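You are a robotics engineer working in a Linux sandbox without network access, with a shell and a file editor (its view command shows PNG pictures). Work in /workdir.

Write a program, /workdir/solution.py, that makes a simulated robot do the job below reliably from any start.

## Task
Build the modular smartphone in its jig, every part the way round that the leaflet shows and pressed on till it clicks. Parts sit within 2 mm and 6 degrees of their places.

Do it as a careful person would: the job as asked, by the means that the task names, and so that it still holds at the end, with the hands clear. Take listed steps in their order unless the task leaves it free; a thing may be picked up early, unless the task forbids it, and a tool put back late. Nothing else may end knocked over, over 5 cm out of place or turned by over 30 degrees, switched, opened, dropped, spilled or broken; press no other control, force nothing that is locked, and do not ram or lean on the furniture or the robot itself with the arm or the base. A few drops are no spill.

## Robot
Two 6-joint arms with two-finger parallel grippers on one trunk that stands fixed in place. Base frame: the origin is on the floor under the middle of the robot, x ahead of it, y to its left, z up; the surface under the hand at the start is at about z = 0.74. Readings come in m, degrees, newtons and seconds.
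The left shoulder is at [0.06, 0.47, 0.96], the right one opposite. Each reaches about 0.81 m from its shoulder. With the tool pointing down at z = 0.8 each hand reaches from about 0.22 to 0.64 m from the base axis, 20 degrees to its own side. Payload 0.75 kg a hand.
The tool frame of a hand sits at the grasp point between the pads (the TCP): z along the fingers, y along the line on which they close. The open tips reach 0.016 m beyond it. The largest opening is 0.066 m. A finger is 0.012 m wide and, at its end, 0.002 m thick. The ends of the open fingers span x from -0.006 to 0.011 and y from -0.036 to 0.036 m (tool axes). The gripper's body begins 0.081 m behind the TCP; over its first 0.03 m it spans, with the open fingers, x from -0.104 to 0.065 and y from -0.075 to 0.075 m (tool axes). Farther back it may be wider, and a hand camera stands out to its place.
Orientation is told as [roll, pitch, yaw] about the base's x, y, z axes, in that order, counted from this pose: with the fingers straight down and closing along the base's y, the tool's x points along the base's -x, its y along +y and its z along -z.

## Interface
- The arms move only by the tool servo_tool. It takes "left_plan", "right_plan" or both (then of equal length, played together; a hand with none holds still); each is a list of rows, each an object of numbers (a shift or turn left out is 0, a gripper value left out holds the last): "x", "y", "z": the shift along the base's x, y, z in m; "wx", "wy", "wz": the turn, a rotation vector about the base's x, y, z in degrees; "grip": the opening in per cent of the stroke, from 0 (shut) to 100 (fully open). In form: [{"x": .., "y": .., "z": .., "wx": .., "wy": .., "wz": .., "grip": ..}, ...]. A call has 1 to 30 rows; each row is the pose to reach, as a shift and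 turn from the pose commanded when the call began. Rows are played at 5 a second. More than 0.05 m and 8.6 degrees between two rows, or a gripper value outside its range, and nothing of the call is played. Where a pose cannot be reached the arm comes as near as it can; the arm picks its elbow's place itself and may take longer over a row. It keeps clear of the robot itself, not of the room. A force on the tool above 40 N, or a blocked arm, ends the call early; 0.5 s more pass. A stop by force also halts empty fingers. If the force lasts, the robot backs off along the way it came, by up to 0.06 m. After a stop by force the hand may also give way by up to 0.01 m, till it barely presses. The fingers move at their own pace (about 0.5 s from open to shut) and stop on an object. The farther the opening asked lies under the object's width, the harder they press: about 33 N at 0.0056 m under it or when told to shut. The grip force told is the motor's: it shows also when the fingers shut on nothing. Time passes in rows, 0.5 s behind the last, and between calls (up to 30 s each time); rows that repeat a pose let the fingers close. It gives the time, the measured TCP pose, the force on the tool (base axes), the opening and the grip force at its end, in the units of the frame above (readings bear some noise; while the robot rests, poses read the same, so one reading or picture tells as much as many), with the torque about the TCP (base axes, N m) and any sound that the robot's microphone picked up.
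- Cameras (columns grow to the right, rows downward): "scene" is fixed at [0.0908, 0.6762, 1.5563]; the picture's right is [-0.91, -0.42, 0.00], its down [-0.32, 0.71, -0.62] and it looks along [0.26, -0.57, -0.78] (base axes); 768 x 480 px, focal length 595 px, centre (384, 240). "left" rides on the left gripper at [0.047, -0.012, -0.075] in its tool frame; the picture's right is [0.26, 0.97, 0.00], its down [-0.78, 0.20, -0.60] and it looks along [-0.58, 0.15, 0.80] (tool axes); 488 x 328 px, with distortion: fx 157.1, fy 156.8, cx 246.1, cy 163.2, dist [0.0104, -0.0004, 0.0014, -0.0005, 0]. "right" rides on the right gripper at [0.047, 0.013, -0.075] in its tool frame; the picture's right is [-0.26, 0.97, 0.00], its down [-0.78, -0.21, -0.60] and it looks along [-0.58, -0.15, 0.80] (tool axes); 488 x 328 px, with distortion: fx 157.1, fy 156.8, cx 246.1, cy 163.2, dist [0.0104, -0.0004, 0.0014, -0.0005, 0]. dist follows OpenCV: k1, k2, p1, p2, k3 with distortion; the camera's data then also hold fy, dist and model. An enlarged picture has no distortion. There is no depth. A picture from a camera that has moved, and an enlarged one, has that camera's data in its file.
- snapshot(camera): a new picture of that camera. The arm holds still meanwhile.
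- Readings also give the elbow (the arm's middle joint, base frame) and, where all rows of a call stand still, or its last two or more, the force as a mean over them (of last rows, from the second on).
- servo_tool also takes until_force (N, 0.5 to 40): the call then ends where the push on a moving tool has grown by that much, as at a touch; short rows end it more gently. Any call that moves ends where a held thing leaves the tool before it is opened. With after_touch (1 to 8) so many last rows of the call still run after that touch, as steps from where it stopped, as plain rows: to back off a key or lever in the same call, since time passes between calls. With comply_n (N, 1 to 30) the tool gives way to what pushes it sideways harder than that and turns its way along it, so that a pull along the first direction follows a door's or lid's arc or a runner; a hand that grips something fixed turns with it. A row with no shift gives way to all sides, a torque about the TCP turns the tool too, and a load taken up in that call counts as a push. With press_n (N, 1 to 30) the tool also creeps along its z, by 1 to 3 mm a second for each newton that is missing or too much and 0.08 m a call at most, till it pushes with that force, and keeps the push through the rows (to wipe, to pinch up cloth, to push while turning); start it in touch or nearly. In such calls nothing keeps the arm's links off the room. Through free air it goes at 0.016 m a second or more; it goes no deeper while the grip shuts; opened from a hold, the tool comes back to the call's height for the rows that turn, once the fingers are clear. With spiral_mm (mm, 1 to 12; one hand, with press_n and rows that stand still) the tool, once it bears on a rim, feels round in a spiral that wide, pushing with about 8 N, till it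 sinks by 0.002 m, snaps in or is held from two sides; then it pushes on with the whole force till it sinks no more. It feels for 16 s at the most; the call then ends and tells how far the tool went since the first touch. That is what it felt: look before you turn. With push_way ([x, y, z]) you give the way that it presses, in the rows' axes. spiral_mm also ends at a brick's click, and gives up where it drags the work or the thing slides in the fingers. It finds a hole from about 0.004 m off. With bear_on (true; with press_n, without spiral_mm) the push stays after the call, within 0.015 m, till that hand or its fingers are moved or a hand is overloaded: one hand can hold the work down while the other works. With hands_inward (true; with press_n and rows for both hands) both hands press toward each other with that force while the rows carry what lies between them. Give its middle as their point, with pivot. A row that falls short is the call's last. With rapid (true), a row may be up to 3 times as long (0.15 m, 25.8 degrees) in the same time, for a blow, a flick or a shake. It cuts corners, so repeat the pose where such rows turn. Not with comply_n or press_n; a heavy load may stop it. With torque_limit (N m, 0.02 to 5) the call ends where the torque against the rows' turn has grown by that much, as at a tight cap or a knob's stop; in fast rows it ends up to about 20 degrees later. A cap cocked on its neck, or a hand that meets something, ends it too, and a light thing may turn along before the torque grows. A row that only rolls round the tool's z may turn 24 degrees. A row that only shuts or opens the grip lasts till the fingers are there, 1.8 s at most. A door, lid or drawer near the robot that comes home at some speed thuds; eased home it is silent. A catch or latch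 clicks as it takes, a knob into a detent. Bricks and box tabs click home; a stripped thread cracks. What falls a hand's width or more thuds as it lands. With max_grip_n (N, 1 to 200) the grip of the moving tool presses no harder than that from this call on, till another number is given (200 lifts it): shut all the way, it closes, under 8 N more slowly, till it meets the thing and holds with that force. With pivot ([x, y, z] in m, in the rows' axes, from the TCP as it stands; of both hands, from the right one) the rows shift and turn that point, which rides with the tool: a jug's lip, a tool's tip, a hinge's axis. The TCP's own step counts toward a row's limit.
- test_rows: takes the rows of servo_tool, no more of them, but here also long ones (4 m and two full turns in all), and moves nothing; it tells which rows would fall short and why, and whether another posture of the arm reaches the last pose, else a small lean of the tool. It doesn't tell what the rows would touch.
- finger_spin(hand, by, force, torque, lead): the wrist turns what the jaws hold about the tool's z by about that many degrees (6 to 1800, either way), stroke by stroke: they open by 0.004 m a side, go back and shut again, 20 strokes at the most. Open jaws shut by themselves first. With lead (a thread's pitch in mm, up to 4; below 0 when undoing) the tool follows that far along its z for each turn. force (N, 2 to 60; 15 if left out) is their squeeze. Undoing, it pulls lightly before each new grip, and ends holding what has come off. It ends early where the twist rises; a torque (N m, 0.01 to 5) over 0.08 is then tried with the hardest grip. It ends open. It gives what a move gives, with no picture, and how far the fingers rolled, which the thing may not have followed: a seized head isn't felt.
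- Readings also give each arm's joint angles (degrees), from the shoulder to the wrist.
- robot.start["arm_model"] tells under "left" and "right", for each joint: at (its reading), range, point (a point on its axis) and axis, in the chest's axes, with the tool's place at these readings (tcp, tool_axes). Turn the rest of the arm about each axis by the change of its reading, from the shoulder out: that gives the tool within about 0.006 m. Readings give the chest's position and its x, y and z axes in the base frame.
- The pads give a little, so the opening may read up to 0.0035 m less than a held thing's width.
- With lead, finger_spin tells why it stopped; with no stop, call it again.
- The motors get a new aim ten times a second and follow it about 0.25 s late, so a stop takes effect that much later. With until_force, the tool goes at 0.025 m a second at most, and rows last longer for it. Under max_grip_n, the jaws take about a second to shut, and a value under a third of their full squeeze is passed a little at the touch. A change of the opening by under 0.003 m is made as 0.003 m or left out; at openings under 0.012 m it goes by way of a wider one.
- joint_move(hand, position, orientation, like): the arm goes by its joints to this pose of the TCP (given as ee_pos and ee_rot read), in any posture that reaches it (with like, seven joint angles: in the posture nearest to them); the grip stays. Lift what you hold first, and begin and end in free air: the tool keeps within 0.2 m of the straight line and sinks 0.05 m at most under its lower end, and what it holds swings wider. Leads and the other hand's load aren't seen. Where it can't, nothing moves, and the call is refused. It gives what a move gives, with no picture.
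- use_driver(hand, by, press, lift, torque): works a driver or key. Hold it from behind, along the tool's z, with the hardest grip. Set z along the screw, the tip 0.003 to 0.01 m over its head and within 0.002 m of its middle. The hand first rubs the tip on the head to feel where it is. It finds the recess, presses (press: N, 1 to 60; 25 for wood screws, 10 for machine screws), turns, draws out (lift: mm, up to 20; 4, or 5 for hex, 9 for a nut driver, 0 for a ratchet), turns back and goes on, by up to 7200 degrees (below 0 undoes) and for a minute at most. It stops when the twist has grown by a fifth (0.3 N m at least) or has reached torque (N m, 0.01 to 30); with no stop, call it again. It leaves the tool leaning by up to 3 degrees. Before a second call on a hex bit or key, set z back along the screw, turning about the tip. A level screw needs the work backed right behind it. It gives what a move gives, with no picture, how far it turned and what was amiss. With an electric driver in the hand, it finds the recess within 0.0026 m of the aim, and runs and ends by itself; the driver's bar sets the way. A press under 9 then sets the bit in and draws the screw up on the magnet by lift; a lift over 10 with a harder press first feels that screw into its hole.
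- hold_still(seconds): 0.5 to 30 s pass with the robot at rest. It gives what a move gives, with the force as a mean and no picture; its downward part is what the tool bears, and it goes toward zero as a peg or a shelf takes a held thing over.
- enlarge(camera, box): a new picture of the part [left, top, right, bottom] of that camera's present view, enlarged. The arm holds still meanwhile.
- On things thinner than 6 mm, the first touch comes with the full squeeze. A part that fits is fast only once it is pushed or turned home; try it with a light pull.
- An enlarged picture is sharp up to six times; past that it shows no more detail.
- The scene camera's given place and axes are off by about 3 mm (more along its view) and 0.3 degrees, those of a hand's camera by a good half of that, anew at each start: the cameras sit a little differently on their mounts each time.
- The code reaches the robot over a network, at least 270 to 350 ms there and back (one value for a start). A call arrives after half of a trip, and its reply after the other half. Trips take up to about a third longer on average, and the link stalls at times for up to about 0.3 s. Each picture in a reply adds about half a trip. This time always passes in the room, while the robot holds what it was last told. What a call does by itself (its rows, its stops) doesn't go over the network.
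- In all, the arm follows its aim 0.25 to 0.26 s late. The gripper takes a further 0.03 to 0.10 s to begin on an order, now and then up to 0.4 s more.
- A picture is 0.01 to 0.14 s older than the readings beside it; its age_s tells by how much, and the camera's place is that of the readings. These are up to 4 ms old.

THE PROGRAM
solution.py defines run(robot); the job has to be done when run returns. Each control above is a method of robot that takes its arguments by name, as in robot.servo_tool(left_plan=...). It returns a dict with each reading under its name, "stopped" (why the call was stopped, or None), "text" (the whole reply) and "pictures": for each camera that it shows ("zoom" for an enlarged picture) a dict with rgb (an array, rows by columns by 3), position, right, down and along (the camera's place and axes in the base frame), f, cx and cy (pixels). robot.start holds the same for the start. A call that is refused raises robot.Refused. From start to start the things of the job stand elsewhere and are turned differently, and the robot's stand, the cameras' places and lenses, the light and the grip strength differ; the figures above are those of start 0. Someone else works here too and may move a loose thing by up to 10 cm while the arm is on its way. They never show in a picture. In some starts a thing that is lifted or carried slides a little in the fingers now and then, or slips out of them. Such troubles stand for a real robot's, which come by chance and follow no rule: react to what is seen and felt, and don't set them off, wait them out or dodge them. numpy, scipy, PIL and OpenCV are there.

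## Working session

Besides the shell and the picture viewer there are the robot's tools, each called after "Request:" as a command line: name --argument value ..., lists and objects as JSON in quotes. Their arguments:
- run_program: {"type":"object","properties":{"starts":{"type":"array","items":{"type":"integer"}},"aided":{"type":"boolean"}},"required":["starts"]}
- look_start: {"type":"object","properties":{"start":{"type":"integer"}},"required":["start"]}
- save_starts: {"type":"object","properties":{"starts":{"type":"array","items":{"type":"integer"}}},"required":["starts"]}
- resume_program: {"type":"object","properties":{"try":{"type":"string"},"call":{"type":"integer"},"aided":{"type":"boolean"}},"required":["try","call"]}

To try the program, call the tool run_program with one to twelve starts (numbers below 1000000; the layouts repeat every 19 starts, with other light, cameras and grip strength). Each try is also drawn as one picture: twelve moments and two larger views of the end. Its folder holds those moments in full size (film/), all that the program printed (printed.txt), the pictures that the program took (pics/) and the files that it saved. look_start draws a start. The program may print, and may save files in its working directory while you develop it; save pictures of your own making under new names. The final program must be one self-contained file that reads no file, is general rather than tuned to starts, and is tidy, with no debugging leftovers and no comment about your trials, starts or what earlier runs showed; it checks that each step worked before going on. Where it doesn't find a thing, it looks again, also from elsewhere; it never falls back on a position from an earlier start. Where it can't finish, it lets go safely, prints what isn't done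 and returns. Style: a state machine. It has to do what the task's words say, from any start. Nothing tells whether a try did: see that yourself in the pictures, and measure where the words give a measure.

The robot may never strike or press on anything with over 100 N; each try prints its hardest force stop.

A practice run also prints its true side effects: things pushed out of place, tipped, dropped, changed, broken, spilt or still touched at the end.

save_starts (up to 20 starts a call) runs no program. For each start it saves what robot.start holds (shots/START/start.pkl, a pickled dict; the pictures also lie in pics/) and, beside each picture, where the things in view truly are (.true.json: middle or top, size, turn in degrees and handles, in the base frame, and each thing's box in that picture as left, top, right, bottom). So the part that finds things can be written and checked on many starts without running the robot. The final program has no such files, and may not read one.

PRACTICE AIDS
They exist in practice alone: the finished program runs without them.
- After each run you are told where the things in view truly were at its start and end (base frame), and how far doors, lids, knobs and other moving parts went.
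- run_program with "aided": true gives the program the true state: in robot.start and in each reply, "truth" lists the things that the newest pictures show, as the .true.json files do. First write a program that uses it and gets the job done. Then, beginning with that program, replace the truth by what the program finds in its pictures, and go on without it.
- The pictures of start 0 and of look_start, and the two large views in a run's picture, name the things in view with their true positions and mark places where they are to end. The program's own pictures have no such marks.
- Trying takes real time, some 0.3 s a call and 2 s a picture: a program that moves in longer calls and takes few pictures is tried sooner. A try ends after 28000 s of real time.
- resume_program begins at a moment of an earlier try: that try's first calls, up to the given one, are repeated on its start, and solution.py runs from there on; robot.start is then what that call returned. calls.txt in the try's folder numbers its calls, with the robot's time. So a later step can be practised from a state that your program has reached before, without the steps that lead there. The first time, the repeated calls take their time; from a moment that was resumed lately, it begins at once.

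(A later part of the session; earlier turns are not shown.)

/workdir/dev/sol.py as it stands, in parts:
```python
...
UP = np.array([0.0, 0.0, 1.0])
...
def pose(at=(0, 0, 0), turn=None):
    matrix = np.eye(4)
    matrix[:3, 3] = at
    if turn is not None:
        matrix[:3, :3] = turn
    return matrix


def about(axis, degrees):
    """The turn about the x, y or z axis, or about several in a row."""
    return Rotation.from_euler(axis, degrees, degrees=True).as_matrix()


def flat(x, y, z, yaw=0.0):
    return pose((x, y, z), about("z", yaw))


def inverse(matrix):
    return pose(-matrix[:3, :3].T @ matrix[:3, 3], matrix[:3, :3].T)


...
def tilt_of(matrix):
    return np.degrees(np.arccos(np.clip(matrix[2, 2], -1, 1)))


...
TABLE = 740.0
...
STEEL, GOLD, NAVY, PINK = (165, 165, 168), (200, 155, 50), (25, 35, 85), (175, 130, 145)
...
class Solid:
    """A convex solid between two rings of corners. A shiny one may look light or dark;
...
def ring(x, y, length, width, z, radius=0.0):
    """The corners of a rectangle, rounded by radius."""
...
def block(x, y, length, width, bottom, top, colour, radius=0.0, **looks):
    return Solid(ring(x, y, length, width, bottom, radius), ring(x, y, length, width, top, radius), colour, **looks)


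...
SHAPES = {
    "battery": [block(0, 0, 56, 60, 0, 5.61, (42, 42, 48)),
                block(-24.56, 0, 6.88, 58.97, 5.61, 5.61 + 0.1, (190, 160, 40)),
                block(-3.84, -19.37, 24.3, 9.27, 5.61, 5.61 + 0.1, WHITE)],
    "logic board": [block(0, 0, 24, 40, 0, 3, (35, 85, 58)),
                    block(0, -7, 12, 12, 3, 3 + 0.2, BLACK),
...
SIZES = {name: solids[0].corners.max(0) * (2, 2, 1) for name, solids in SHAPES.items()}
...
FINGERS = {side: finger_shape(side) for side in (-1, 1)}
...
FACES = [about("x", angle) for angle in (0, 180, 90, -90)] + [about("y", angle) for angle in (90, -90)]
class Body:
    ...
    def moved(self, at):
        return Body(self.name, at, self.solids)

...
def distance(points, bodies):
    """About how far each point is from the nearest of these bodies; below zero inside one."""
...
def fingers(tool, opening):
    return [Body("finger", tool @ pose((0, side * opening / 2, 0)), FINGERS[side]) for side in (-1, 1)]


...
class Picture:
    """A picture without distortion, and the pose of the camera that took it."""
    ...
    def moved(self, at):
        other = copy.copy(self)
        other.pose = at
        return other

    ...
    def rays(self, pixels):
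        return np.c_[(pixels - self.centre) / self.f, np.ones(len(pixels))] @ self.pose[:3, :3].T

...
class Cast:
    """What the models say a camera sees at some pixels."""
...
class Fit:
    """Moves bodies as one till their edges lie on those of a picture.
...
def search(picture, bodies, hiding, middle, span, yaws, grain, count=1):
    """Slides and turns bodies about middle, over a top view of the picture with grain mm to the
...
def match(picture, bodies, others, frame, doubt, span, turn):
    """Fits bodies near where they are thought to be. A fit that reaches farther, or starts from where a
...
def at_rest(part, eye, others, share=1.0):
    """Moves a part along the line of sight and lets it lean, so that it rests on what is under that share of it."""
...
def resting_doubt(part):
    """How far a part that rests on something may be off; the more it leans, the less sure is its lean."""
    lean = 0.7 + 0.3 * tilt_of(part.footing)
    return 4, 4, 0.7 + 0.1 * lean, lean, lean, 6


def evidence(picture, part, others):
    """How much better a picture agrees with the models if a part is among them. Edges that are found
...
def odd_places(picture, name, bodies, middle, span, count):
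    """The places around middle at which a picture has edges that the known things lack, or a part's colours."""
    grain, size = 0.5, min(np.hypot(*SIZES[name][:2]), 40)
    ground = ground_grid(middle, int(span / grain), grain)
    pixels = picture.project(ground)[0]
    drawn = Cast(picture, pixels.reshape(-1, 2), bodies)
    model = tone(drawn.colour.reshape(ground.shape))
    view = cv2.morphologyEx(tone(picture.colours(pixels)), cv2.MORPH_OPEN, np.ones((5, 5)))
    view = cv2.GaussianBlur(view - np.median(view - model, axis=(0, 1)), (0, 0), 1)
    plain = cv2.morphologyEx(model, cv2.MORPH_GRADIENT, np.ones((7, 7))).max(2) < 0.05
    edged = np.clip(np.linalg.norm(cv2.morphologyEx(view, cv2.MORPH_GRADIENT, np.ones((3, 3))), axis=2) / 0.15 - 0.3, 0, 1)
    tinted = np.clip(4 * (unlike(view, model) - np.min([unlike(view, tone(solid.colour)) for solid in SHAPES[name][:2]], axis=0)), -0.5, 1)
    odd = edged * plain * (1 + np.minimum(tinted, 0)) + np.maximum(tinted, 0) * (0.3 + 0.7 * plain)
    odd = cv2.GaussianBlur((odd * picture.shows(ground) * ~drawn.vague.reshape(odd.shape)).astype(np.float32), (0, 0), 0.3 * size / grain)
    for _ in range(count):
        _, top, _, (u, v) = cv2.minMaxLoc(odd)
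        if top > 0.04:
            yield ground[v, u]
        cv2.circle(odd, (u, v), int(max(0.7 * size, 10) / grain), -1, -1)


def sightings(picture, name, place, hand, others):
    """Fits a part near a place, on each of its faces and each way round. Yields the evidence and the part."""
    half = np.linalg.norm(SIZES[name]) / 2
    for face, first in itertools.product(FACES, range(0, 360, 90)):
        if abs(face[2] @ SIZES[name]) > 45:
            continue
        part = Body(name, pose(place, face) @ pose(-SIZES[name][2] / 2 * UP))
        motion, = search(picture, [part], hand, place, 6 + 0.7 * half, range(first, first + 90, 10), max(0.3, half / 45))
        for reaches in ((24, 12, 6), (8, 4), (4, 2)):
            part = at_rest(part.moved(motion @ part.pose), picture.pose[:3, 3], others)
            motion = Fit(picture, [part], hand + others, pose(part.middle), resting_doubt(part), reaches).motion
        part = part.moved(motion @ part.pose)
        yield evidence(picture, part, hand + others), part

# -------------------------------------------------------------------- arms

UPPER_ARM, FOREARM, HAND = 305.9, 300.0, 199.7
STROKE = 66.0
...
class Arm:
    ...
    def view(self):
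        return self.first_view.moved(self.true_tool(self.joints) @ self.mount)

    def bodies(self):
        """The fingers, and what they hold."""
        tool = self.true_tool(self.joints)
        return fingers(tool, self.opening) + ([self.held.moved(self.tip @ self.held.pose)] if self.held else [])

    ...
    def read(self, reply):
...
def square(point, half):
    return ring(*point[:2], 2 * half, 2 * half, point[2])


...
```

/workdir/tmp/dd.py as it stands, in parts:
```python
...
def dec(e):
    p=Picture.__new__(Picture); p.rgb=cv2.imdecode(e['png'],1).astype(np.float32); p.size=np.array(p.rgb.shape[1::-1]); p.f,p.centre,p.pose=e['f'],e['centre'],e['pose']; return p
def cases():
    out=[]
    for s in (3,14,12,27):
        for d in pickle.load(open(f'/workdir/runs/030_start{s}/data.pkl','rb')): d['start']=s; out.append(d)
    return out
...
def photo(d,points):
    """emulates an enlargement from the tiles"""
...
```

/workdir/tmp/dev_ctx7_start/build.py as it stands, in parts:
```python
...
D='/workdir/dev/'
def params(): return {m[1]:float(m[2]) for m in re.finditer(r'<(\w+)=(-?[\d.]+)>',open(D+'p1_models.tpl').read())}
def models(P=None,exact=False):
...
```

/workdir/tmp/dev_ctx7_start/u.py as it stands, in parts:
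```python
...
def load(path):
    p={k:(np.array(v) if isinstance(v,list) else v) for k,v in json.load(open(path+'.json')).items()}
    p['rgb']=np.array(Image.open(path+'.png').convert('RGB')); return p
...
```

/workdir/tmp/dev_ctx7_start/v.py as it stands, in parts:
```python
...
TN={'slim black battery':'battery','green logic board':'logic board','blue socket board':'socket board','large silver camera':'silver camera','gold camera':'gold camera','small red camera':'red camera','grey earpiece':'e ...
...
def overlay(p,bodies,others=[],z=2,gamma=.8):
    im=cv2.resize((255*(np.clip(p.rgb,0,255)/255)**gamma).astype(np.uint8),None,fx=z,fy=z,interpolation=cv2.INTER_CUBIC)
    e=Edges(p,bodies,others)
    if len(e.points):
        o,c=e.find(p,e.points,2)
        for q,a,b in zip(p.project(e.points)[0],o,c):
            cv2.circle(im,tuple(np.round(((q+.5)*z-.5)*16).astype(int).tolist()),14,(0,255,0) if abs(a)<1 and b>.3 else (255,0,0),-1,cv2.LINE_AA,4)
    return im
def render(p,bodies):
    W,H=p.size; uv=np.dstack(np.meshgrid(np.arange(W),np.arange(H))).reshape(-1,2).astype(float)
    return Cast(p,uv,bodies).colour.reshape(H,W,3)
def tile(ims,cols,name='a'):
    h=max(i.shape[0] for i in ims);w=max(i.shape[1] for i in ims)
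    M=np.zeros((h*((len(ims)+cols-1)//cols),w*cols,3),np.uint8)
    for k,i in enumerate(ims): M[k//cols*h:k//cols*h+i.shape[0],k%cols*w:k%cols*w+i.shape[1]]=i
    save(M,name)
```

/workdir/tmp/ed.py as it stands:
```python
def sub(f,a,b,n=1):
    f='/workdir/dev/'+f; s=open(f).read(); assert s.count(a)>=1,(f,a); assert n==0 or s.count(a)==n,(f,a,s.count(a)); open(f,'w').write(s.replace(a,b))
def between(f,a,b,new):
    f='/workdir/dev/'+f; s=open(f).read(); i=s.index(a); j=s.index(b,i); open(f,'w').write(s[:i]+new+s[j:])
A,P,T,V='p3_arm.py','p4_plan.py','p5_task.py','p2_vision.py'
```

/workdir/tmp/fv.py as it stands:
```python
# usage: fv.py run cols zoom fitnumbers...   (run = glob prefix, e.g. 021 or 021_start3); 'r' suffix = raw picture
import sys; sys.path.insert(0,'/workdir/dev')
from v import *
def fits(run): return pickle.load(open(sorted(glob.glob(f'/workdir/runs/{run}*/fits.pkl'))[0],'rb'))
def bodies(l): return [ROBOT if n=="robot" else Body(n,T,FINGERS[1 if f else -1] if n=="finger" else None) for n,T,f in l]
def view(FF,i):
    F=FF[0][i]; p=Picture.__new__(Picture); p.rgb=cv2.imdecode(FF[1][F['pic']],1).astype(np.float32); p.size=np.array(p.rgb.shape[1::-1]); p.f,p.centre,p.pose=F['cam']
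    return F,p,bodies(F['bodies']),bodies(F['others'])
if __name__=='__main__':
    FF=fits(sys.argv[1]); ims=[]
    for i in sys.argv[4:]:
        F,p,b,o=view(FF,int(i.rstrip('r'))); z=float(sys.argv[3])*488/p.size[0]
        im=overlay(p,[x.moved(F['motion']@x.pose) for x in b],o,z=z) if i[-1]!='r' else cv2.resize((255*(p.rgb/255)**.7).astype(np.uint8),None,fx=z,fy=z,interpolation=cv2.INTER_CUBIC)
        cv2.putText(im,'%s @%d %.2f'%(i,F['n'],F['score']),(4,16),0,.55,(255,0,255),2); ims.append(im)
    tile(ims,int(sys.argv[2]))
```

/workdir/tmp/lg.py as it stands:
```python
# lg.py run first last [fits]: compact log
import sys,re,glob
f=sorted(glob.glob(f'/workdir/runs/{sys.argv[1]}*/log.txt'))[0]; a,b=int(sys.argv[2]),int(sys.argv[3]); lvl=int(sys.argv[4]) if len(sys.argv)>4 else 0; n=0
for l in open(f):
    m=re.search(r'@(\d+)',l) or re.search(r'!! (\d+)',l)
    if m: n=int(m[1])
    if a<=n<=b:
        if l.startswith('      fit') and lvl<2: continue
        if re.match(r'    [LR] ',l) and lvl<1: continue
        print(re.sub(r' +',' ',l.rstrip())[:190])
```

```bash
cd /workdir; cat tmp/th.py | head -20; python tmp/lg.py 031_start4 0 9999 | sed -n '/chip shield/,$p' | grep -v "^==" | head -36
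```

```text
# th.py run name first last: raw truth changes
import sys,pickle,glob
st,log=pickle.load(open(sorted(glob.glob(f'/workdir/runs/{sys.argv[1]}*/log.pkl'))[0],'rb')); last=None
for n,name,k,r in log:
    if len(sys.argv)>3 and not int(sys.argv[3])<=n<=int(sys.argv[4]): continue
    for t in r.get('truth') or []:
        if sys.argv[2] in t['name']:
            v=(t['centre'],t['yaw'],t.get('tilt'),t['foot_top_z'])
            if v!=last: print(n,'t %.1f'%r.get('time',0),*v)
            last=v
 route left tilt 0 width 18.0 + 9 cost 0.4 seat from [448.99 540.55 752. ] yaw -72 tilt 0
FLIP chip shield [451.53 300.78 740. ]
 route left tilt 0 width 18.0 + 9 cost 0.4 seat from [433.11 332.05 740.25] yaw -57 tilt 0
 in seat [ 0.22 0.18 0.92 0.35 -0.11 -0.11]
 route left tilt 45 width 22.0 + 9 cost 16.2 turn [469.36 -33.62 746.93] lean 15 hand 35 from [463.24 193.79 772.75] yaw 175 tilt 95
 !! 649 stopped in row 6 (left hand): the force on the tool passed its limit at 58 N (the readings are from after the stop); the commanded pose is now the measured one ['stopped in row 6 (le
 TROUBLE stopped in row 6 (left hand): the force on the tool passed its limit at 58 N (the readings are from after the stop); the commanded pose is now the measured one
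 route left tilt 44 width 22.0 + 9 cost 15.9 turn [469.36 -33.62 746.93] lean 15 hand 35 from [466.58 197.18 772.67] yaw -179 tilt 94
 TROUBLE the fingers didn't close on the part
 route left tilt 43 width 22.0 + 9 cost 15.6 turn [469.36 -33.62 746.93] lean 15 hand 35 from [466.42 188.6 772.4 ] yaw 154 tilt 93
 TROUBLE the hand doesn't come to its place
 route left tilt 3 width 3.6600000000000037 + 9 cost 18.2 rest [299.66 -2.51 749. ] lean 90 hand 8 from [461.76 195.27 760.99] yaw -68 tilt 88
 route left tilt 32 width 22.0 + 9 cost 13.0 turn [415.36 -73.76 746.93] lean 15 hand 35 from [461.83 191.76 764.14] yaw 35 tilt 82
 route left tilt 43 width 22.0 + 9 cost 15.5 turn [415.36 -73.76 746.93] lean 15 hand 35 from [461.4 192.98 772.39] yaw 170 tilt 93
 TROUBLE the fingers didn't close on the part
 route left tilt 42 width 18.0 + 9 cost 15.1 turn [421.39 -83.82 747.09] lean 15 hand 35 from [463.79 189.52 774.96] yaw -90 tilt 92
 TROUBLE the fingers didn't close on the part
 route left tilt 40 width 18.0 + 9 cost 15.5 turn [421.39 -83.82 747.09] lean 15 hand 39 from [460.81 198.08 774.66] yaw -90 tilt 94
 TROUBLE the fingers didn't close on the part
 route left tilt 42 width 18.0 + 9 cost 17.3 turn [415.53 -63.71 747.11] lean 15 hand 43 from [460.92 198.68 761.74] yaw -90 tilt 100
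 route left tilt 47 width 18.0 + 9 cost 17.4 turn [421.39 -83.84 747.09] lean 15 hand 39 from [459.25 199.55 774.62] yaw -90 tilt 101
 route left tilt 8 width 18.0 + 9 cost 17.8 rest [464.07 314.87 751. ] lean 90 hand 8 from [468.85 199.25 768.2 ] yaw -90 tilt 106
 route left tilt 2 width 18.0 + 9 cost 20.6 rest [387.04 166.42 751. ] lean 90 hand 8 from [468.5 197.06 757.87] yaw -91 tilt 96
 route left tilt 41 width 18.0 + 9 cost 15.9 turn [421.39 -83.84 747.09] lean 15 hand 39 from [463.18 195.83 774.74] yaw -90 tilt 95
 TROUBLE the fingers didn't close on the part
 route left tilt 40 width 18.0 + 9 cost 44.0 turn [534.2 -13.91 763. ] lean 90 hand 50 from [469.47 197.24 767.51] yaw 180 tilt 180
 TROUBLE the fingers didn't close on the part
 route left tilt 5 width 18.0 + 9 cost 17.3 rest [384.36 178.11 751. ] lean 90 hand 0 from [453.65 199.34 774.27] yaw 90 tilt 95
 TROUBLE the fingers didn't close on the part
```

```bash
cd /workdir; python tmp/lg.py 031_start4 590 650 2 | sed -n '/== set_down/,$p' | awk '!/fit#/ || c++<22' | cut -c1-130 | head -70; python tmp/th.py 031_start4 shield 590 700
```

```text
590 t 1457.0 [0.456, 0.235, 0.763] 90.0 180 [0.761, 0.765]
```

```bash
cd /workdir; python tmp/th.py 031_start4 shield 480 600;  python tmp/lg.py 031_start4 540 650 1 | cut -c1-130 | head -60
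```

```text
480 t 1171.2 [0.452, 0.538, 0.754] -72.0 0 [0.752, 0.756]
498 t 1210.0 [0.453, 0.538, 0.754] -72.0 0 [0.752, 0.756]
499 t 1213.3 [0.454, 0.538, 0.773] -72.0 1 [0.771, 0.775]
501 t 1216.8 [0.454, 0.539, 0.883] -72.0 1 [0.881, 0.885]
502 t 1222.5 [0.455, 0.299, 0.822] -44.0 73 [0.811, 0.833]
503 t 1224.2 [0.437, 0.329, 0.742] 123.0 180 [0.74, 0.744]
533 t 1307.7 [0.438, 0.329, 0.742] 123.0 180 [0.74, 0.744]
534 t 1312.1 [0.438, 0.329, 0.773] 123.0 180 [0.771, 0.775]
536 t 1316.3 [0.454, 0.239, 0.787] 90.0 178 [0.784, 0.789]
537 t 0.0 [0.454, 0.239, 0.787] 90.0 178 [0.785, 0.789]
538 t 0.0 [0.455, 0.239, 0.787] 90.0 178 [0.785, 0.79]
539 t 1321.0 [0.458, 0.234, 0.772] 91.0 179 [0.77, 0.774]
540 t 1323.1 [0.455, 0.235, 0.772] 90.0 178 [0.77, 0.775]
541 t 0.0 [0.456, 0.235, 0.772] 90.0 178 [0.77, 0.775]
543 t 1327.7 [0.456, 0.235, 0.764] 90.0 178 [0.762, 0.766]
544 t 1329.8 [0.456, 0.235, 0.769] 90.0 178 [0.767, 0.772]
545 t 1332.7 [0.455, 0.235, 0.764] 90.0 178 [0.762, 0.766]
546 t 1334.0 [0.456, 0.235, 0.764] 90.0 178 [0.762, 0.766]
549 t 1337.3 [0.456, 0.235, 0.763] 90.0 180 [0.761, 0.765]
 L settle @540 (2) [-0.69 0.37 0.47 -0.17 -0.06 0.64] Fz -1.0 open 16.9 r 454
 L land @543 (1) [ 0.83 -0.74 -0.67 -0.11 -0.29 0.11] Fz 4.4 open 16.9 r 456
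 L land @545 (1) [ 0.3 -0.51 -0.26 -0.01 -0.19 0.11] Fz 4.9 open 16.9 r 455
 L ease_off @546 (1) [452.29 236.65 762.83] Fz 0.1 open 16.9 r 456
== release ['chip shield'] @548 t=1334
 L grip @549 (1) [452.21 236.55 762.79] Fz -0.2 open 22.0 r 456
== inspect ['chip shield'] @550 t=1340
 L travel @551 (1) [-0.46 -0.03 0.41 -0.01 0.01 -0.02] Fz -2.0 open 35.0 r 457
 in seat [ 0.22 0.18 0.92 0.35 -0.11 -0.11]
== find ['chip shield'] @553 t=1342
 L travel @554 (1) [ 0.52 -0.45 0.15 0.02 -0.11 -0.25] Fz -0.6 open 66.0 r 456
 L travel @557 (1) [ 0.23 -0.82 -0.74 -0.08 0.01 -0.09] Fz -0.7 open 66.0 r 456
 L travel @560 (1) [-2.5 2.12 0.96 0.1 0.33 0.02] Fz -1.1 open 66.0 r 519
 L travel @563 (1) [ 0.51 -1.03 -2.37 0.1 -0.09 0.13] Fz 0.1 open 66.0 r 514
 L travel @566 (1) [ 0.76 -2.57 -0.48 -0.23 -0.19 0.13] Fz -0.6 open 66.0 r 460
 L travel @569 (1) [-0.55 1.65 0.91 0.06 0.02 -0.05] Fz 0.0 open 66.0 r 493
 L travel @572 (1) [-2.21 -0.45 0.41 0.25 0.4 0.15] Fz -0.2 open 66.0 r 494
 L travel @575 (1) [ 3.92 0.91 1.41 -0.28 -0.61 0.24] Fz -0.8 open 66.0 r 381
 L travel @578 (1) [-2.4 -1.64 -1.77 -0.02 0.41 -0.46] Fz 0.0 open 66.0 r 315
 L travel @581 (1) [-0.57 0.82 -0.91 0.12 0.18 -0.16] Fz -0.3 open 66.0 r 417
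 L travel @584 (1) [-2.41 -0.04 -0.03 0.06 -0.01 0.02] Fz -0.7 open 66.0 r 424
 L travel @587 (1) [ 1.32 -1.09 0.21 0.09 -0.1 -0.34] Fz -0.1 open 66.0 r 474
 L travel @590 (1) [ 3.58 -1.48 0.61 -0.43 -0.49 0.25] Fz -0.2 open 66.0 r 459
 L travel @593 (1) [-3.41 1.58 -2.06 0.53 0.49 -0.01] Fz -0.8 open 66.0 r 453
 L travel @596 (1) [-0.91 -0.56 2.3 -0.31 -0.1 -0.19] Fz -0.2 open 66.0 r 482
 L travel @599 (1) [ 1.89 0.2 -0.48 0.02 -0.02 -0.18] Fz -1.0 open 66.0 r 487
 L travel @602 (1) [-0.04 1.18 -2.7 0.08 0.02 -0.23] Fz -0.9 open 66.0 r 502
 L travel @605 (1) [ 2.71 -1.45 4.2 -0.25 -0.44 0.16] Fz 0.4 open 66.0 r 466
 L travel @608 (1) [ 0.61 1.07 -0.61 -0.07 0.16 0. ] Fz -0.3 open 66.0 r 461
 L travel @611 (1) [-1.92 -0.64 -0. 0.09 0.14 0.07] Fz 0.0 open 66.0 r 512
 L travel @613 (1) [-0.2 -0.46 -0.08 0.15 0.16 -0.06] Fz -0.9 open 66.0 r 490
 L travel @616 (1) [-1.64 -0.24 -1.62 0.11 0.04 0.12] Fz -0.5 open 66.0 r 506
 L travel @619 (1) [ 0.62 -1.26 -0.28 -0.12 -0.31 0.14] Fz -0.6 open 66.0 r 481
 L travel @622 (1) [-0.13 2.51 0.35 -0.01 0.11 0.09] Fz -0.7 open 66.0 r 500
 L travel @625 (1) [ 2.4 -4.1 -1.55 -0.11 -0.18 -0.32] Fz -0.4 open 66.0 r 531
 L travel @628 (1) [ 0.9 1.21 3.29 -0.11 -0.11 0.34] Fz -0.1 open 66.0 r 510
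 L travel @631 (1) [-1.46 3.7 -1.55 0.14 0.2 0.26] Fz -0.4 open 66.0 r 560
 L travel @634 (1) [ 0.37 -1.35 1.18 -0.13 0.05 -0.07] Fz -0.4 open 66.0 r 475
 L travel @637 (1) [ 0.92 0.67 3.51 0.12 -0.08 -0.15] Fz 0.2 open 66.0 r 572
 L travel @640 (1) [ 0.66 -1.98 -3.7 -0.1 -0.09 -0.07] Fz 0.5 open 66.0 r 502
== plan ['chip shield'] @642 t=1600
 route left tilt 45 width 22.0 + 9 cost 16.2 turn [469.36 -33.62 746.93] lean 15 hand 35 from [463.24 193.79 772.75] yaw 175 tilt 
== pick ['chip shield'] @642 t=1600
 L travel @644 (2) [-0.07 1.04 1.64 -0.1 -0.3 0.11] Fz 0.9 open 31.0 r 488
 L settle @647 (1) [-0.67 0.64 -0.51 -0.37 0.12 0.1 ] Fz -1.4 open 31.0 r 484
 !! 649 stopped in row 6 (left hand): the force on the tool passed its limit at 58 N (the readings are from after the stop); the c
 L settle @649 (1) [-0.01 -3.96 14.87 0.45 0.16 -1.22] Fz 2.2 open 31.0 r 487
 TROUBLE stopped in row 6 (left hand): the force on the tool passed its limit at 58 N (the readings are from after the stop); the 
== recover ['chip shield'] @649 t=1628
== find ['chip shield'] @650 t=1633
```

```bash
cd /workdir; cat > tmp/sg.py <<'E'
# sg.py run first last [max]: re-run the sightings on the logged pictures
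from fv import *
import sol
def seeks(FF,a,b):
    seen=set()
    for i,F in enumerate(FF[0]):
        if a<=F['n']<=b and tuple(F['reaches'])==(24,12,6) and F['pic'] not in seen:
            seen.add(F['pic']); yield i
def rerun(FF,i):
    F,p,bd,o=view(FF,i); name=bd[0].name; hand=[x for x in o if x.name=='finger']; others=[x for x in o if x.name!='finger']
    ray=p.rays(p.size[None]/2.)[0]; place=p.pose[:3,3]+ray*(748-p.pose[2,3])/ray[2]
    if distance(place,[x for x in others if x.name=='jig'])<0: place=p.pose[:3,3]+ray*(762-p.pose[2,3])/ray[2]
    return F,p,o,sorted(sightings(p,name,place,hand,others),key=lambda s:-s[0])
if __name__=='__main__':
    FF=fits(sys.argv[1]); ims=[]
    for i in list(seeks(FF,int(sys.argv[2]),int(sys.argv[3])))[:int(sys.argv[4]) if len(sys.argv)>4 else 99]:
        F,p,o,S=rerun(FF,i); print(F['n'],' '.join('%.2f/%.0f'%(e,tilt_of(q.pose)) for e,q in S[:8]),S[0][1].middle)
        ims.append(cv2.resize((255*(p.rgb/255)**.8).astype(np.uint8),None,fx=.8,fy=.8))
        for e,q in (S[0],next(s for s in S if s[1].face is not S[0][1].face)):
            im=cv2.resize(overlay(p,[q],o,z=1),None,fx=.8,fy=.8,interpolation=cv2.INTER_AREA); cv2.putText(im,'@%d %.2f tilt %.0f'%(F['n'],e,tilt_of(q.pose)),(4,16),0,.5,(255,0,255),2); ims.append(im)
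    tile(ims,3)
E
cd tmp; python sg.py 031_start4 503 557 4
```

```text
507 -0.57/12 -0.58/180 -0.58/180 -0.67/95 -0.77/180 -0.78/180 -0.99/180 -1.00/180 [414.34 299.04 799.48]
513 0.86/0 0.85/0 0.22/180 0.16/180 0.13/180 0.07/180 -0.16/0 -0.17/0 [433.24 331.66 741.86]
516 -1.29/180 -1.31/95 -1.31/95 -1.32/180 -1.36/95 -1.37/95 -1.37/180 -1.37/95 [516.46 336.01 741.88]
519 -0.18/178 -0.24/97 -0.25/97 -0.25/85 -0.26/96 -0.27/94 -0.30/94 -0.38/179 [449.43 239.1  763.91]
```

View /workdir/tmp/a.png

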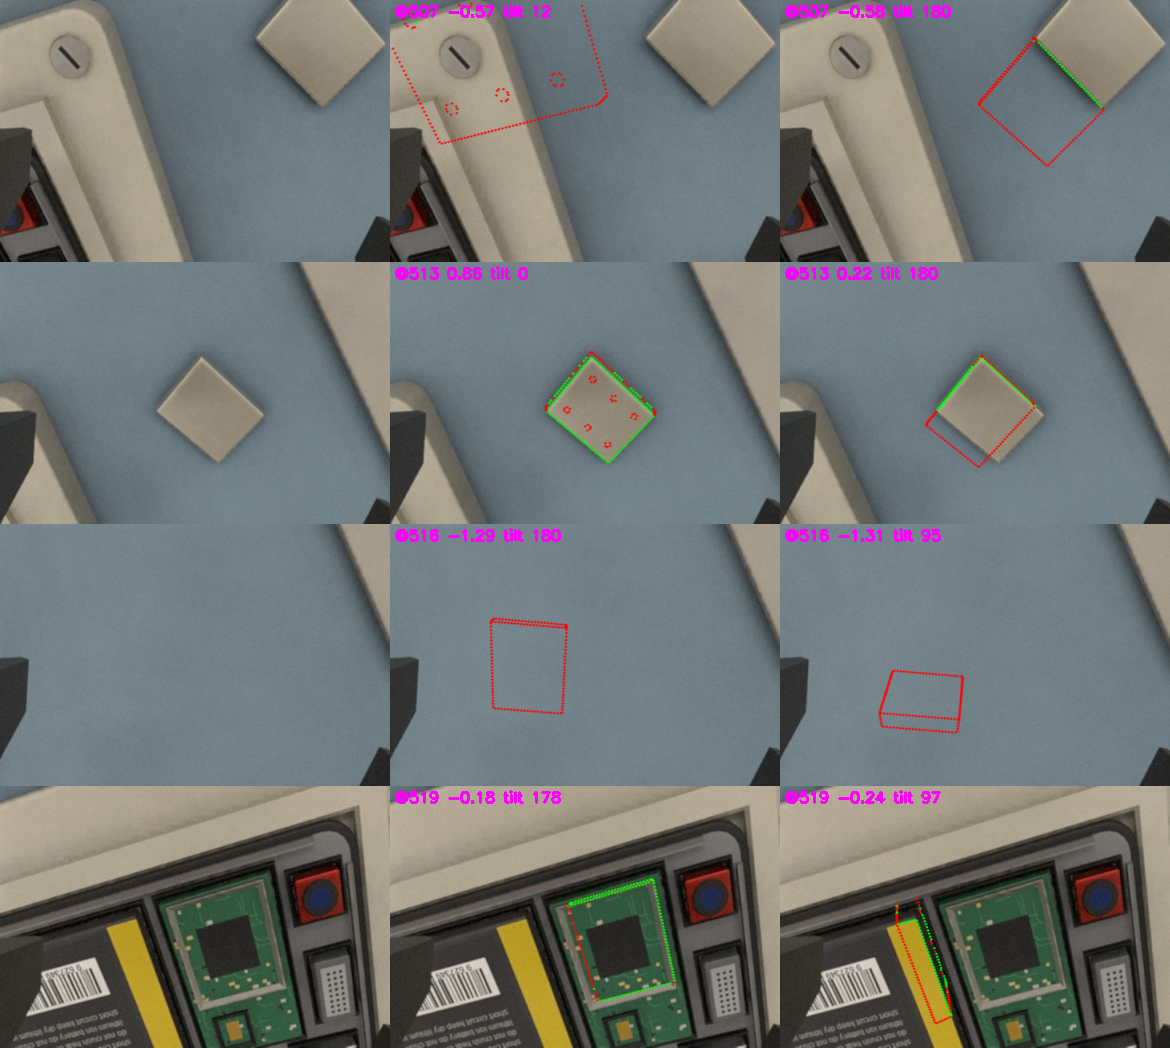

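```bash
cd /workdir/tmp; cat > s4.py <<'E'
from sg import *
FF=fits('031_start4'); i=list(seeks(FF,513,513))[0]; F,p,bd,o=view(FF,i); hand=[x for x in o if x.name=='finger']; others=[x for x in o if x.name!='finger']
ray=p.rays(p.size[None]/2.)[0]; place=p.pose[:3,3]+ray*(748-p.pose[2,3])/ray[2]; name='chip shield'; half=np.linalg.norm(SIZES[name])/2; ims=[]
for first in (0,90,180,270):
    part = Body(name, pose(place, FACES[1]) @ pose(-SIZES[name][2] / 2 * UP))
    motion, = search(p, [part], hand, place, 6 + 0.7 * half, range(first, first + 90, 10), max(0.3, half / 45))
    for reaches in ((24, 12, 6), (8, 4), (4, 2)):
        part = at_rest(part.moved(motion @ part.pose), p.pose[:3, 3], others)
        if reaches[0]==24: ims.append(overlay(p,[part],o,z=1)[60:270,130:380])
        motion = Fit(p, [part], hand + others, pose(part.middle), resting_doubt(part), reaches).motion
    ims.append(overlay(p,[part.moved(motion@part.pose)],o,z=1)[60:270,130:380])
ims.append(render(p,[part]).astype(np.uint8)[60:270,130:380])
tile(ims,4)
E
python s4.py
```

```text
(no output)
```

View /workdir/tmp/a.png

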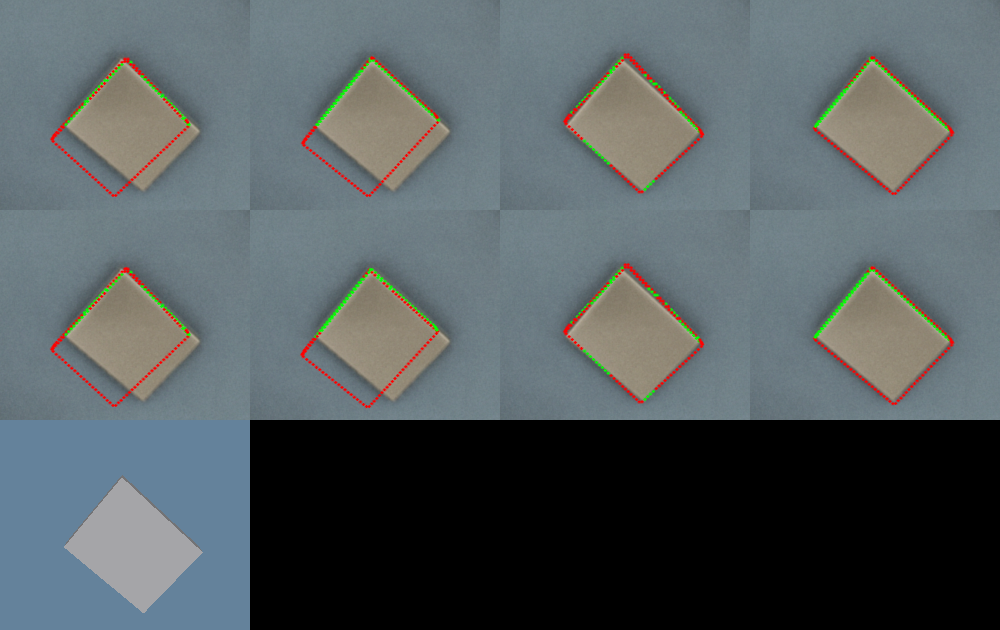

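```bash
cd /workdir/tmp; cat > ds.py <<'E'
# labelled set of the pictures that seek took
from sg import *
def truths(run,name):
    st,log=pickle.load(open(f'/workdir/runs/{run}/log.pkl','rb')); out=[]
    for n,_,k,r in log:
        for t in r.get('truth') or []:
            if TN.get(t['name'])==name: out.append((n,t))
    return out
if __name__=='__main__':
  D=[]
  for run in sys.argv[2:]:
    FF=fits(run); TT={}
    for i in seeks(FF,0,99999):
        F=FF[0][i]; name=F['bodies'][0][0]
        if name not in TT: TT[name]=truths(run,name)
        t=[t for n,t in TT[name] if n<=F['n']][-1]; F,p,bd,o=view(FF,i)
        ray=p.rays(p.size[None]/2.)[0]; place=p.pose[:3,3]+ray*(748-p.pose[2,3])/ray[2]; c=1e3*np.array(t['centre'])
        off=np.linalg.norm((p.pose[:3,3]+ray*(c[2]-p.pose[2,3])/ray[2]-c)[:2])
        D.append(dict(run=run,n=F['n'],name=name,truth=t,place=bd[0].middle,spot=place,off=off,png=FF[1][F['pic']],cam=F['cam'],others=F['others']))
  pickle.dump(D,open(sys.argv[1],'wb'))
  import collections
  print(len(D),collections.Counter((d['run'][-2:],d['name'][:6],d['off']<14) for d in D))
E
python ds.py ds1.pkl 031_start4 031_start5 031_start12 031_start13 031_start3
cat > s5.py <<'E'
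from fv import *
import sol
def pic(d):
    p=Picture.__new__(Picture); p.rgb=cv2.imdecode(d['png'],1).astype(np.float32); p.size=np.array(p.rgb.shape[1::-1]); p.f,p.centre,p.pose=d['cam']; return p
if __name__=='__main__':
  D=[d for d in pickle.load(open('ds1.pkl','rb')) if d['name']=='chip shield' and d['off']<10]; ims=[]
  for d in D[::max(1,len(D)//12)][:12]:
    p=pic(d); im=cv2.resize((255*(p.rgb/255)**.8).astype(np.uint8)[40:290,110:380],None,fx=1,fy=1); cv2.putText(im,'%s @%d tilt %s'%(d['run'][-2:],d['n'],d['truth'].get('tilt')),(4,16),0,.5,(255,0,255),2); ims.append(im)
  tile(ims,4)
E
python s5.py
```

```text
483 Counter({('t4', 'chip s', np.False_): 149, ('12', 'chip s', np.False_): 100, ('13', 'red ca', np.False_): 62, ('12', 'silver', np.False_): 41, ('12', 'lens b', np.False_): 22, ('t4', 'chip s', np.True_): 17, ('t4', 'silver', np.False_): 16, ('13', 'gold c', np.False_): 11, ('12', 'silver', np.True_): 7, ('t5', 'gold c', np.False_): 6, ('12', 'earpie', np.False_): 6, ('13', 'red ca', np.True_): 6, ('t5', 'red ca', np.True_): 5, ('12', 'earpie', np.True_): 5, ('12', 'flex s', np.False_): 4, ('t4', 'silver', np.True_): 3, ('t5', 'speake', np.True_): 3, ('12', 'lens b', np.True_): 3, ('t5', 'socket', np.False_): 2, ('12', 'chip s', np.True_): 2, ('t4', 'earpie', np.False_): 1, ('t4', 'earpie', np.True_): 1, ('t5', 'logic ', np.False_): 1, ('t5', 'gold c', np.True_): 1, ('t5', 'red ca', np.False_): 1, ('t5', 'vibrat', np.False_): 1, ('t5', 'vibrat', np.True_): 1, ('t5', 'socket', np.True_): 1, ('t5', 'speake', np.False_): 1, ('12', 'card r', np.True_): 1, ('13', 'logic ', np.True_): 1, ('13', 'gold c', np.True_): 1, ('t3', 'earpie', np.True_): 1})
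```

View /workdir/tmp/a.png

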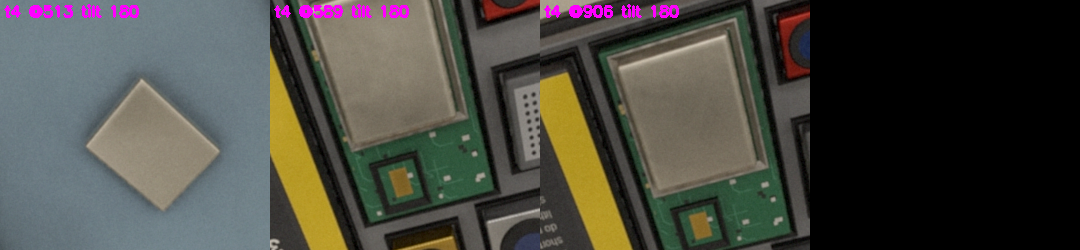

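```bash
cd /workdir/tmp; cat > ep.py <<'E'
# ep.py runs: one line for each find
from ds import *
import re
for run in sys.argv[1:]:
    L=open(f'/workdir/runs/{run}/log.txt').read().split('\n'); TT={}; FF=fits(run)
    st=[(i,re.match(r"== (\w+) \['(.*)'\] @(\d+)",l)) for i,l in enumerate(L) if l.startswith('== ')]; st=[(i,m[1],m[2],int(m[3])) for i,m in st if m]
    for k,(i,s,name,n) in enumerate(st):
        if s!='find': continue
        e=st[k+1][3]
        if name not in TT: TT[name]=truths(run,name)
        t=[t for m,t in TT[name] if m<=e][-1]; c=1e3*np.array(t['centre']); offs=[]
        for j in seeks(FF,n,e):
            f,cc,T=FF[0][j]['cam']; ray=T[:3,:3]@np.r_[((244,163)-cc)/f,1]; offs.append(np.linalg.norm((T[:3,3]+ray*(c[2]-T[2,3])/ray[2]-c)[:2]))
        nxt=L[st[k+1][0]+1]; m=re.search(r'cost (\S+) (\w+).*from (\[.*\]) yaw (\S+) tilt (\S+)',nxt)
        after=' '.join(x[1] for x in st[k+2:k+5])
        print(run[-2:],name[:6],'@%d'%n,'true',c.round(),t.get('tilt'),'spots',len(offs),'hit',[(j,int(o)) for j,o in enumerate(offs) if o<16][:3],'->',(m[2],m[3].replace('  ',' '),m[5]) if m else st[k+1][1],after)
E
python ep.py 031_start12 031_start5 031_start13 031_start3 | sed "s/\.[0-9]*//g; s/'//g; s/  */ /g"; python ep.py 031_start4 | head -7 | sed "s/\.[0-9]*//g; s/'//g; s/  */ /g"
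```

```text
12 silver @137 true [351 118 743] 180 spots 22 hit [(1, 6), (6, 9)] -> (turn, [349 115 745], 180) pick recover find
12 silver @228 true [351 118 743] 180 spots 1 hit [(0, 6)] -> (turn, [349 115 745], 179) pick recover find
12 silver @234 true [351 118 743] 180 spots 1 hit [(0, 6)] -> (turn, [349 115 745], 179) pick recover survey
12 silver @319 true [426 -29 759] 90 spots 23 hit [(0, 1), (2, 8)] -> (rest, [421 -31 759], 90) pick set_down release
12 silver @459 true [416 -28 755] 0 spots 1 hit [(0, 1)] -> (seat, [415 -31 751], 0) pick set_down release
12 earpie @556 true [313 218 744] 90 spots 8 hit [(6, 5), (7, 12)] -> (turn, [303 214 748], 90) pick recover find
12 earpie @592 true [313 218 744] 90 spots 1 hit [(0, 6)] -> (turn, [303 214 748], 90) pick recover find
12 earpie @603 true [313 218 744] 90 spots 1 hit [(0, 5)] -> (turn, [310 213 744], 90) pick turn find
12 earpie @621 true [434 -20 754] 0 spots 1 hit [(0, 6)] -> (seat, [432 -23 751], 0) pick set_down release
12 chip s @782 true [436 186 766] 9 spots 25 hit [(1, 12), (5, 13)] -> (rest, [400 144 775 ], 98) pick recover find
12 chip s @882 true [436 186 766] 9 spots 25 hit [(17, 15)] -> (turn, [401 139 767], 179) pick recover find
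12 chip s @986 true [436 186 766] 9 spots 23 hit [(3, 15)] -> (turn, [413 137 774], 94) pick recover survey
12 chip s @1124 true [436 186 766] 9 spots 1 hit [] -> (turn, [415 144 774], 94) pick recover find
12 chip s @1137 true [436 186 766] 9 spots 1 hit [] -> (turn, [410 137 772], 94) pick find plan
12 chip s @1144 true [436 186 766] 9 spots 1 hit [] -> (turn, [410 142 772], 94) pick find plan
12 chip s @1150 true [436 186 766] 9 spots 26 hit [] -> (seat, [433 184 763], 7) pick set_down release
12 card r @1477 true [441 130 766] 0 spots 1 hit [(0, 9)] -> (seat, [437 128 763], 0) pick set_down release
12 flex s @1603 true [268 -79 748] 180 spots 2 hit [] -> (turn, [267 -83 749], 180) pick turn find
12 flex s @1630 true [292 31 743] 0 spots 2 hit [(1, 14)] -> (seat, [290 28 740], 0) pick set_down release
12 lens b @1736 true [386 272 755] 90 spots 24 hit [(1, 13), (14, 11)] -> (turn, [384 270 754], 91) pick turn find
12 lens b @1838 true [356 -61 747] 0 spots 1 hit [(0, 11)] -> (seat, [355 -65 744], 0) pick set_down release
t5 logic @97 true [425 282 762] 0 spots 1 hit [] -> (seat, [425 287 759], 2) pick set_down release
t5 gold c @180 true [376 357 748] 0 spots 7 hit [(6, 4)] -> (seat, [377 361 744], 0) pick set_down release
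t5 red ca @292 true [318 119 748] 180 spots 2 hit [(1, 3)] -> (turn, [320 123 749 ], 180) pick recover find
t5 red ca @303 true [318 119 748] 180 spots 1 hit [(0, 4)] -> (turn, [319 124 749], 180) pick recover find
t5 red ca @308 true [318 119 748] 180 spots 1 hit [(0, 5)] -> (turn, [320 123 749], 180) pick plan pick
t5 red ca @337 true [406 74 755] 180 spots 1 hit [(0, 6)] -> (turn, [408 79 757], 180) pick turn find
t5 red ca @364 true [405 86 755] 0 spots 1 hit [(0, 11)] -> (seat, [407 90 751], 0) pick set_down release
t5 vibrat @457 true [415 177 760] 0 spots 2 hit [(1, 1)] -> (seat, [416 182 757], 1) pick set_down release
t5 socket @544 true [332 188 743] 0 spots 3 hit [(2, 9)] -> (seat, [333 192 739], 0) pick set_down release
t5 speake @650 true [391 112 754] 155 spots 2 hit [(1, 9)] -> (turn, [392 117 754], 156) pick turn find
t5 speake @675 true [401 21 759] 90 spots 1 hit [(0, 5)] -> (rest, [400 25 758], 91) pick set_down release
t5 speake @722 true [358 -26 748] 0 spots 1 hit [(0, 7)] -> (seat, [360 -20 744], 0) pick set_down release
13 logic @76 true [410 95 762] 5 spots 1 hit [(0, 8)] -> (seat, [407 96 760], 5) pick set_down release
13 gold c @198 true [332 10 743] 0 spots 12 hit [(11, 4)] -> (seat, [329 10 739], 0) pick set_down release
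13 red ca @338 true [304 -20 744] 90 spots 2 hit [(1, 4)] -> (turn, [303 -18 744], 90) pick find plan
13 red ca @350 true [354 21 744] 90 spots 2 hit [(1, 5)] -> (rest, [353 20 744], 90) pick set_down release
13 red ca @393 true [348 18 744] 90 spots 1 hit [(0, 4)] -> (turn, [348 19 744], 90) pick recover find
13 red ca @403 true [348 18 744] 90 spots 1 hit [(0, 4)] -> (turn, [348 19 744], 90) pick recover survey
13 red ca @437 true [348 18 744] 90 spots 0 hit [] -> recover find recover survey
13 red ca @439 true [348 18 744] 90 spots 0 hit [] -> recover survey plan find
13 red ca @462 true [348 18 744] 90 spots 61 hit [(60, 5)] -> (turn, [348 19 744], 90) pick recover find
13 red ca @686 true [348 18 744] 90 spots 1 hit [(0, 4)] -> (turn, [348 20 744], 90) pick recover give_up
t3 earpie @319 true [357 323 747] 0 spots 1 hit [(0, 2)] -> (seat, [358 321 744], 0) pick set_down release
t4 silver @128 true [580 319 743] 180 spots 17 hit [(16, 9)] -> (turn, [576 321 745], 180) pick turn find
t4 silver @213 true [534 -15 759] 90 spots 1 hit [(0, 10)] -> (rest, [525 -13 759], 90) pick set_down release
t4 silver @265 true [414 -84 748] 0 spots 1 hit [(0, 7)] -> (rest, [409 -81 744], 0) pick set_down release
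t4 earpie @380 true [437 297 742] 0 spots 2 hit [(1, 5)] -> (seat, [432 299 739], 0) pick set_down release
t4 chip s @504 true [437 329 742] 180 spots 6 hit [(1, 9), (5, 10)] -> (seat, [433 332 740], 0) pick set_down release
t4 chip s @553 true [456 235 763] 180 spots 25 hit [(0, 10), (3, 11), (9, 5)] -> (turn, [463 193 772], 95) pick recover find
t4 chip s @650 true [456 235 763] 180 spots 19 hit [(2, 12), (8, 11)] -> (turn, [466 197 772], 94) pick recover find
```

```bash
cd /workdir/tmp; python - <<'E'
from ed import *
between(V,'def sightings(','        yield evidence(picture, part, hand + others), part','''def sightings(picture, name, place, hand, others):
    """Fits a part near a place, on each of its faces and each way round, and then turns the best
    one over within its outline. Returns the evidence and the part for each."""
    def fitted(part, stages):
        for reaches in stages:
            part = at_rest(part, picture.pose[:3, 3], others)
            part.pose = Fit(picture, [part], hand + others, pose(part.middle), resting_doubt(part), reaches).motion @ part.pose
        return evidence(picture, part, hand + others), part

    half, middle, seen = np.linalg.norm(SIZES[name]) / 2, pose(SIZES[name][2] / 2 * UP), []
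    for face, first in itertools.product([face for face in FACES if abs(face[2] @ SIZES[name]) < 45], range(0, 360, 90)):
        part = Body(name, pose(place, face) @ inverse(middle))
        motion, = search(picture, [part], hand, place, 6 + 0.7 * half, range(first, first + 90, 10), max(0.3, half / 45))
        seen.append(fitted(part.moved(motion @ part.pose), ((24, 12, 6), (8, 4), (4, 2))))
    _, best = max(seen, key=lambda sighting: sighting[0])
    return seen + [fitted(best.moved(best.pose @ middle @ pose(turn=about(axis, 180)) @ inverse(middle)), ((8, 4), (4, 2))) for axis in "xyz"]
@@@''')
sub(V,'@@@        yield evidence(picture, part, hand + others), part','')
sub(V,'''        if top > 0.04:
            yield ground[v, u]
''','''        if top > 0.04:
            ray, = picture.rays(pixels[v, u:u + 1])
            depth = min(drawn.depth.reshape(odd.shape)[v, u], (TABLE - picture.pose[2, 3]) / ray[2])
            yield picture.pose[:3, 3] + ray * (depth - 4)
''')
E
cat > s6.py <<'E'
from s5 import *
import sol
FFs={r:fits(r) for r in('029_start25','029_start26','029_start33','029_start36','029_start37')}
U=[view(FF,i) for FF in FFs.values() for i,F in enumerate(FF[0]) if F['bodies'][0][0]=='chip shield' and tuple(F['reaches'])==(4,3,2) and F['score']>.6]
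del FFs
D=[d for d in pickle.load(open('ds1.pkl','rb')) if d['name']=='chip shield' and d['off']<12 and d['truth'].get('tilt')==180][:5]
for top,bot in ((.3,0),(.2,.2),(.3,.3),(.3,.15),(.4,.3)):
    SHAPES['chip shield'][0]=Solid(ring(0,0,18-2*bot,22-2*bot,0),ring(0,0,18-2*top,22-2*top,SIZES['chip shield'][2]),STEEL,shiny=True)
    S={}
    for F,p,b,o in U: S.setdefault(tuple(F['doubt'])[:3],[]).append(Fit(p,b,o,F['frame'],F['doubt'],(6,4,3,2),F['motion']).score)
    R=[]
    for d in D:
        p=pic(d); o=bodies(d['others']); c=1e3*np.array(d['truth']['centre'])+(-4,3,0)
        part=at_rest(Body('chip shield',flat(*c,d['truth']['yaw'])@pose((0,0,2),about('x',180))),p.pose[:3,3],[x for x in o if x.name!='finger'])
        R.append(match(p,[part],o,pose(part.middle),resting_doubt(part),8,8).score)
    print(top,bot,{k:round(float(np.mean(v)),2) for k,v in S.items()},np.array(R))
E
python s6.py
```

```text
0.3 0 {(2, 2, 0.3): 0.73, (1.5, 1.5, 0.5): 0.89, (4, 4, 0.8): 0.85, (8, 8, 4): 0.85} [0.48 0.65 0.91 0.92 0.93]
0.2 0.2 {(2, 2, 0.3): 0.69, (1.5, 1.5, 0.5): 0.92, (4, 4, 0.8): 0.91, (8, 8, 4): 0.84} [0.71 0.79 0.82 0.79 0.83]
0.3 0.3 {(2, 2, 0.3): 0.74, (1.5, 1.5, 0.5): 0.9, (4, 4, 0.8): 0.88, (8, 8, 4): 0.9} [0.7  0.81 0.82 0.85 0.78]
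0.3 0.15 {(2, 2, 0.3): 0.73, (1.5, 1.5, 0.5): 0.92, (4, 4, 0.8): 0.88, (8, 8, 4): 0.88} [0.66 0.7  0.98 0.78 0.88]
0.4 0.3 {(2, 2, 0.3): 0.74, (1.5, 1.5, 0.5): 0.76, (4, 4, 0.8): 0.84, (8, 8, 4): 0.83} [0.68 0.72 0.92 0.87 0.75]
```

```bash
cd /workdir/tmp; grep -n '"chip shield": \[' ../dev/p1_models.tpl; python - <<'E'
from ed import *
sub('p1_models.tpl','Solid(ring(0, 0, 18, 22, 0), ring(0, 0, 17.4, 21.4, <shih=3.66>), STEEL, shiny=True)','block(0, 0, 17.5, 21.5, 0, <shih=3.66>, STEEL, shiny=True)')
E
cat > ca.py <<'E'
# cache the candidates of every picture
from s5 import *
import dd
def surface_point(p,others):
    px=p.size[None]/2.; ray=p.rays(px)[0]; return p.pose[:3,3]+ray*(min(Cast(p,px,others).depth[0],(TABLE-p.pose[2,3])/ray[2])-4)
def enc(p): return dict(png=cv2.imencode('.png',np.clip(p.rgb,0,255).astype(np.uint8))[1],cam=(p.f,p.centre,p.pose))
def items():
    rng=np.random.default_rng(0); D=pickle.load(open('ds1.pkl','rb'))
    for d in D:
        if d['off']<16 or rng.random()<(.3 if d['name'] in('chip shield','red camera') else .6): yield d
    for i,d in enumerate(dd.cases()):
        c=1e3*np.array(d['truth']['centre']); name=d['name']
        if c[2]>790 or i in(0,10) or i%2==0: continue
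        others=[Body(n,T) for n,T in d['things'].items()]; hand=fingers(d['tool'],66)
        for k,place in enumerate(odd_places(dd.dec(d['over']),name,hand+others,d['point'],70,4)):
            off=np.linalg.norm((place-c)[:2])
            if off<16 or k<2: yield dict(run='s%d'%i,n=k,name=name,truth=d['truth'],off=off,others=[(x.name,x.pose,x.solids is FINGERS[1]) for x in hand+others],**enc(dd.photo(d,square(place,.7*np.linalg.norm(SIZES[name])+6))))
if __name__=='__main__':
    OUT=[]
    for k,d in enumerate(items()):
        if k%2!=int(sys.argv[1]): continue
        p=pic(d); o=bodies(d['others']); hand=[x for x in o if x.name=='finger']; others=[x for x in o if x.name!='finger']
        d['cands']=[(e,q.pose) for e,q in sightings(p,d['name'],surface_point(p,others),hand,others)]; OUT.append(d)
    pickle.dump(OUT,open('ca%s.pkl'%sys.argv[1],'wb')); print(len(OUT))
E
export OMP_NUM_THREADS=1 OPENBLAS_NUM_THREADS=1; python ca.py 0 > o0.txt 2>&1 & sleep 4; time python ca.py 1; wait; cat o0.txt
```

```text
80:    "chip shield": [Solid(ring(0, 0, 18, 22, 0), ring(0, 0, 17.4, 21.4, <shih=3.66>), STEEL, shiny=True),
Still running in the background as job /tmp/bash_jobs.1000/53e8d593dac0 (pid 11705).
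```

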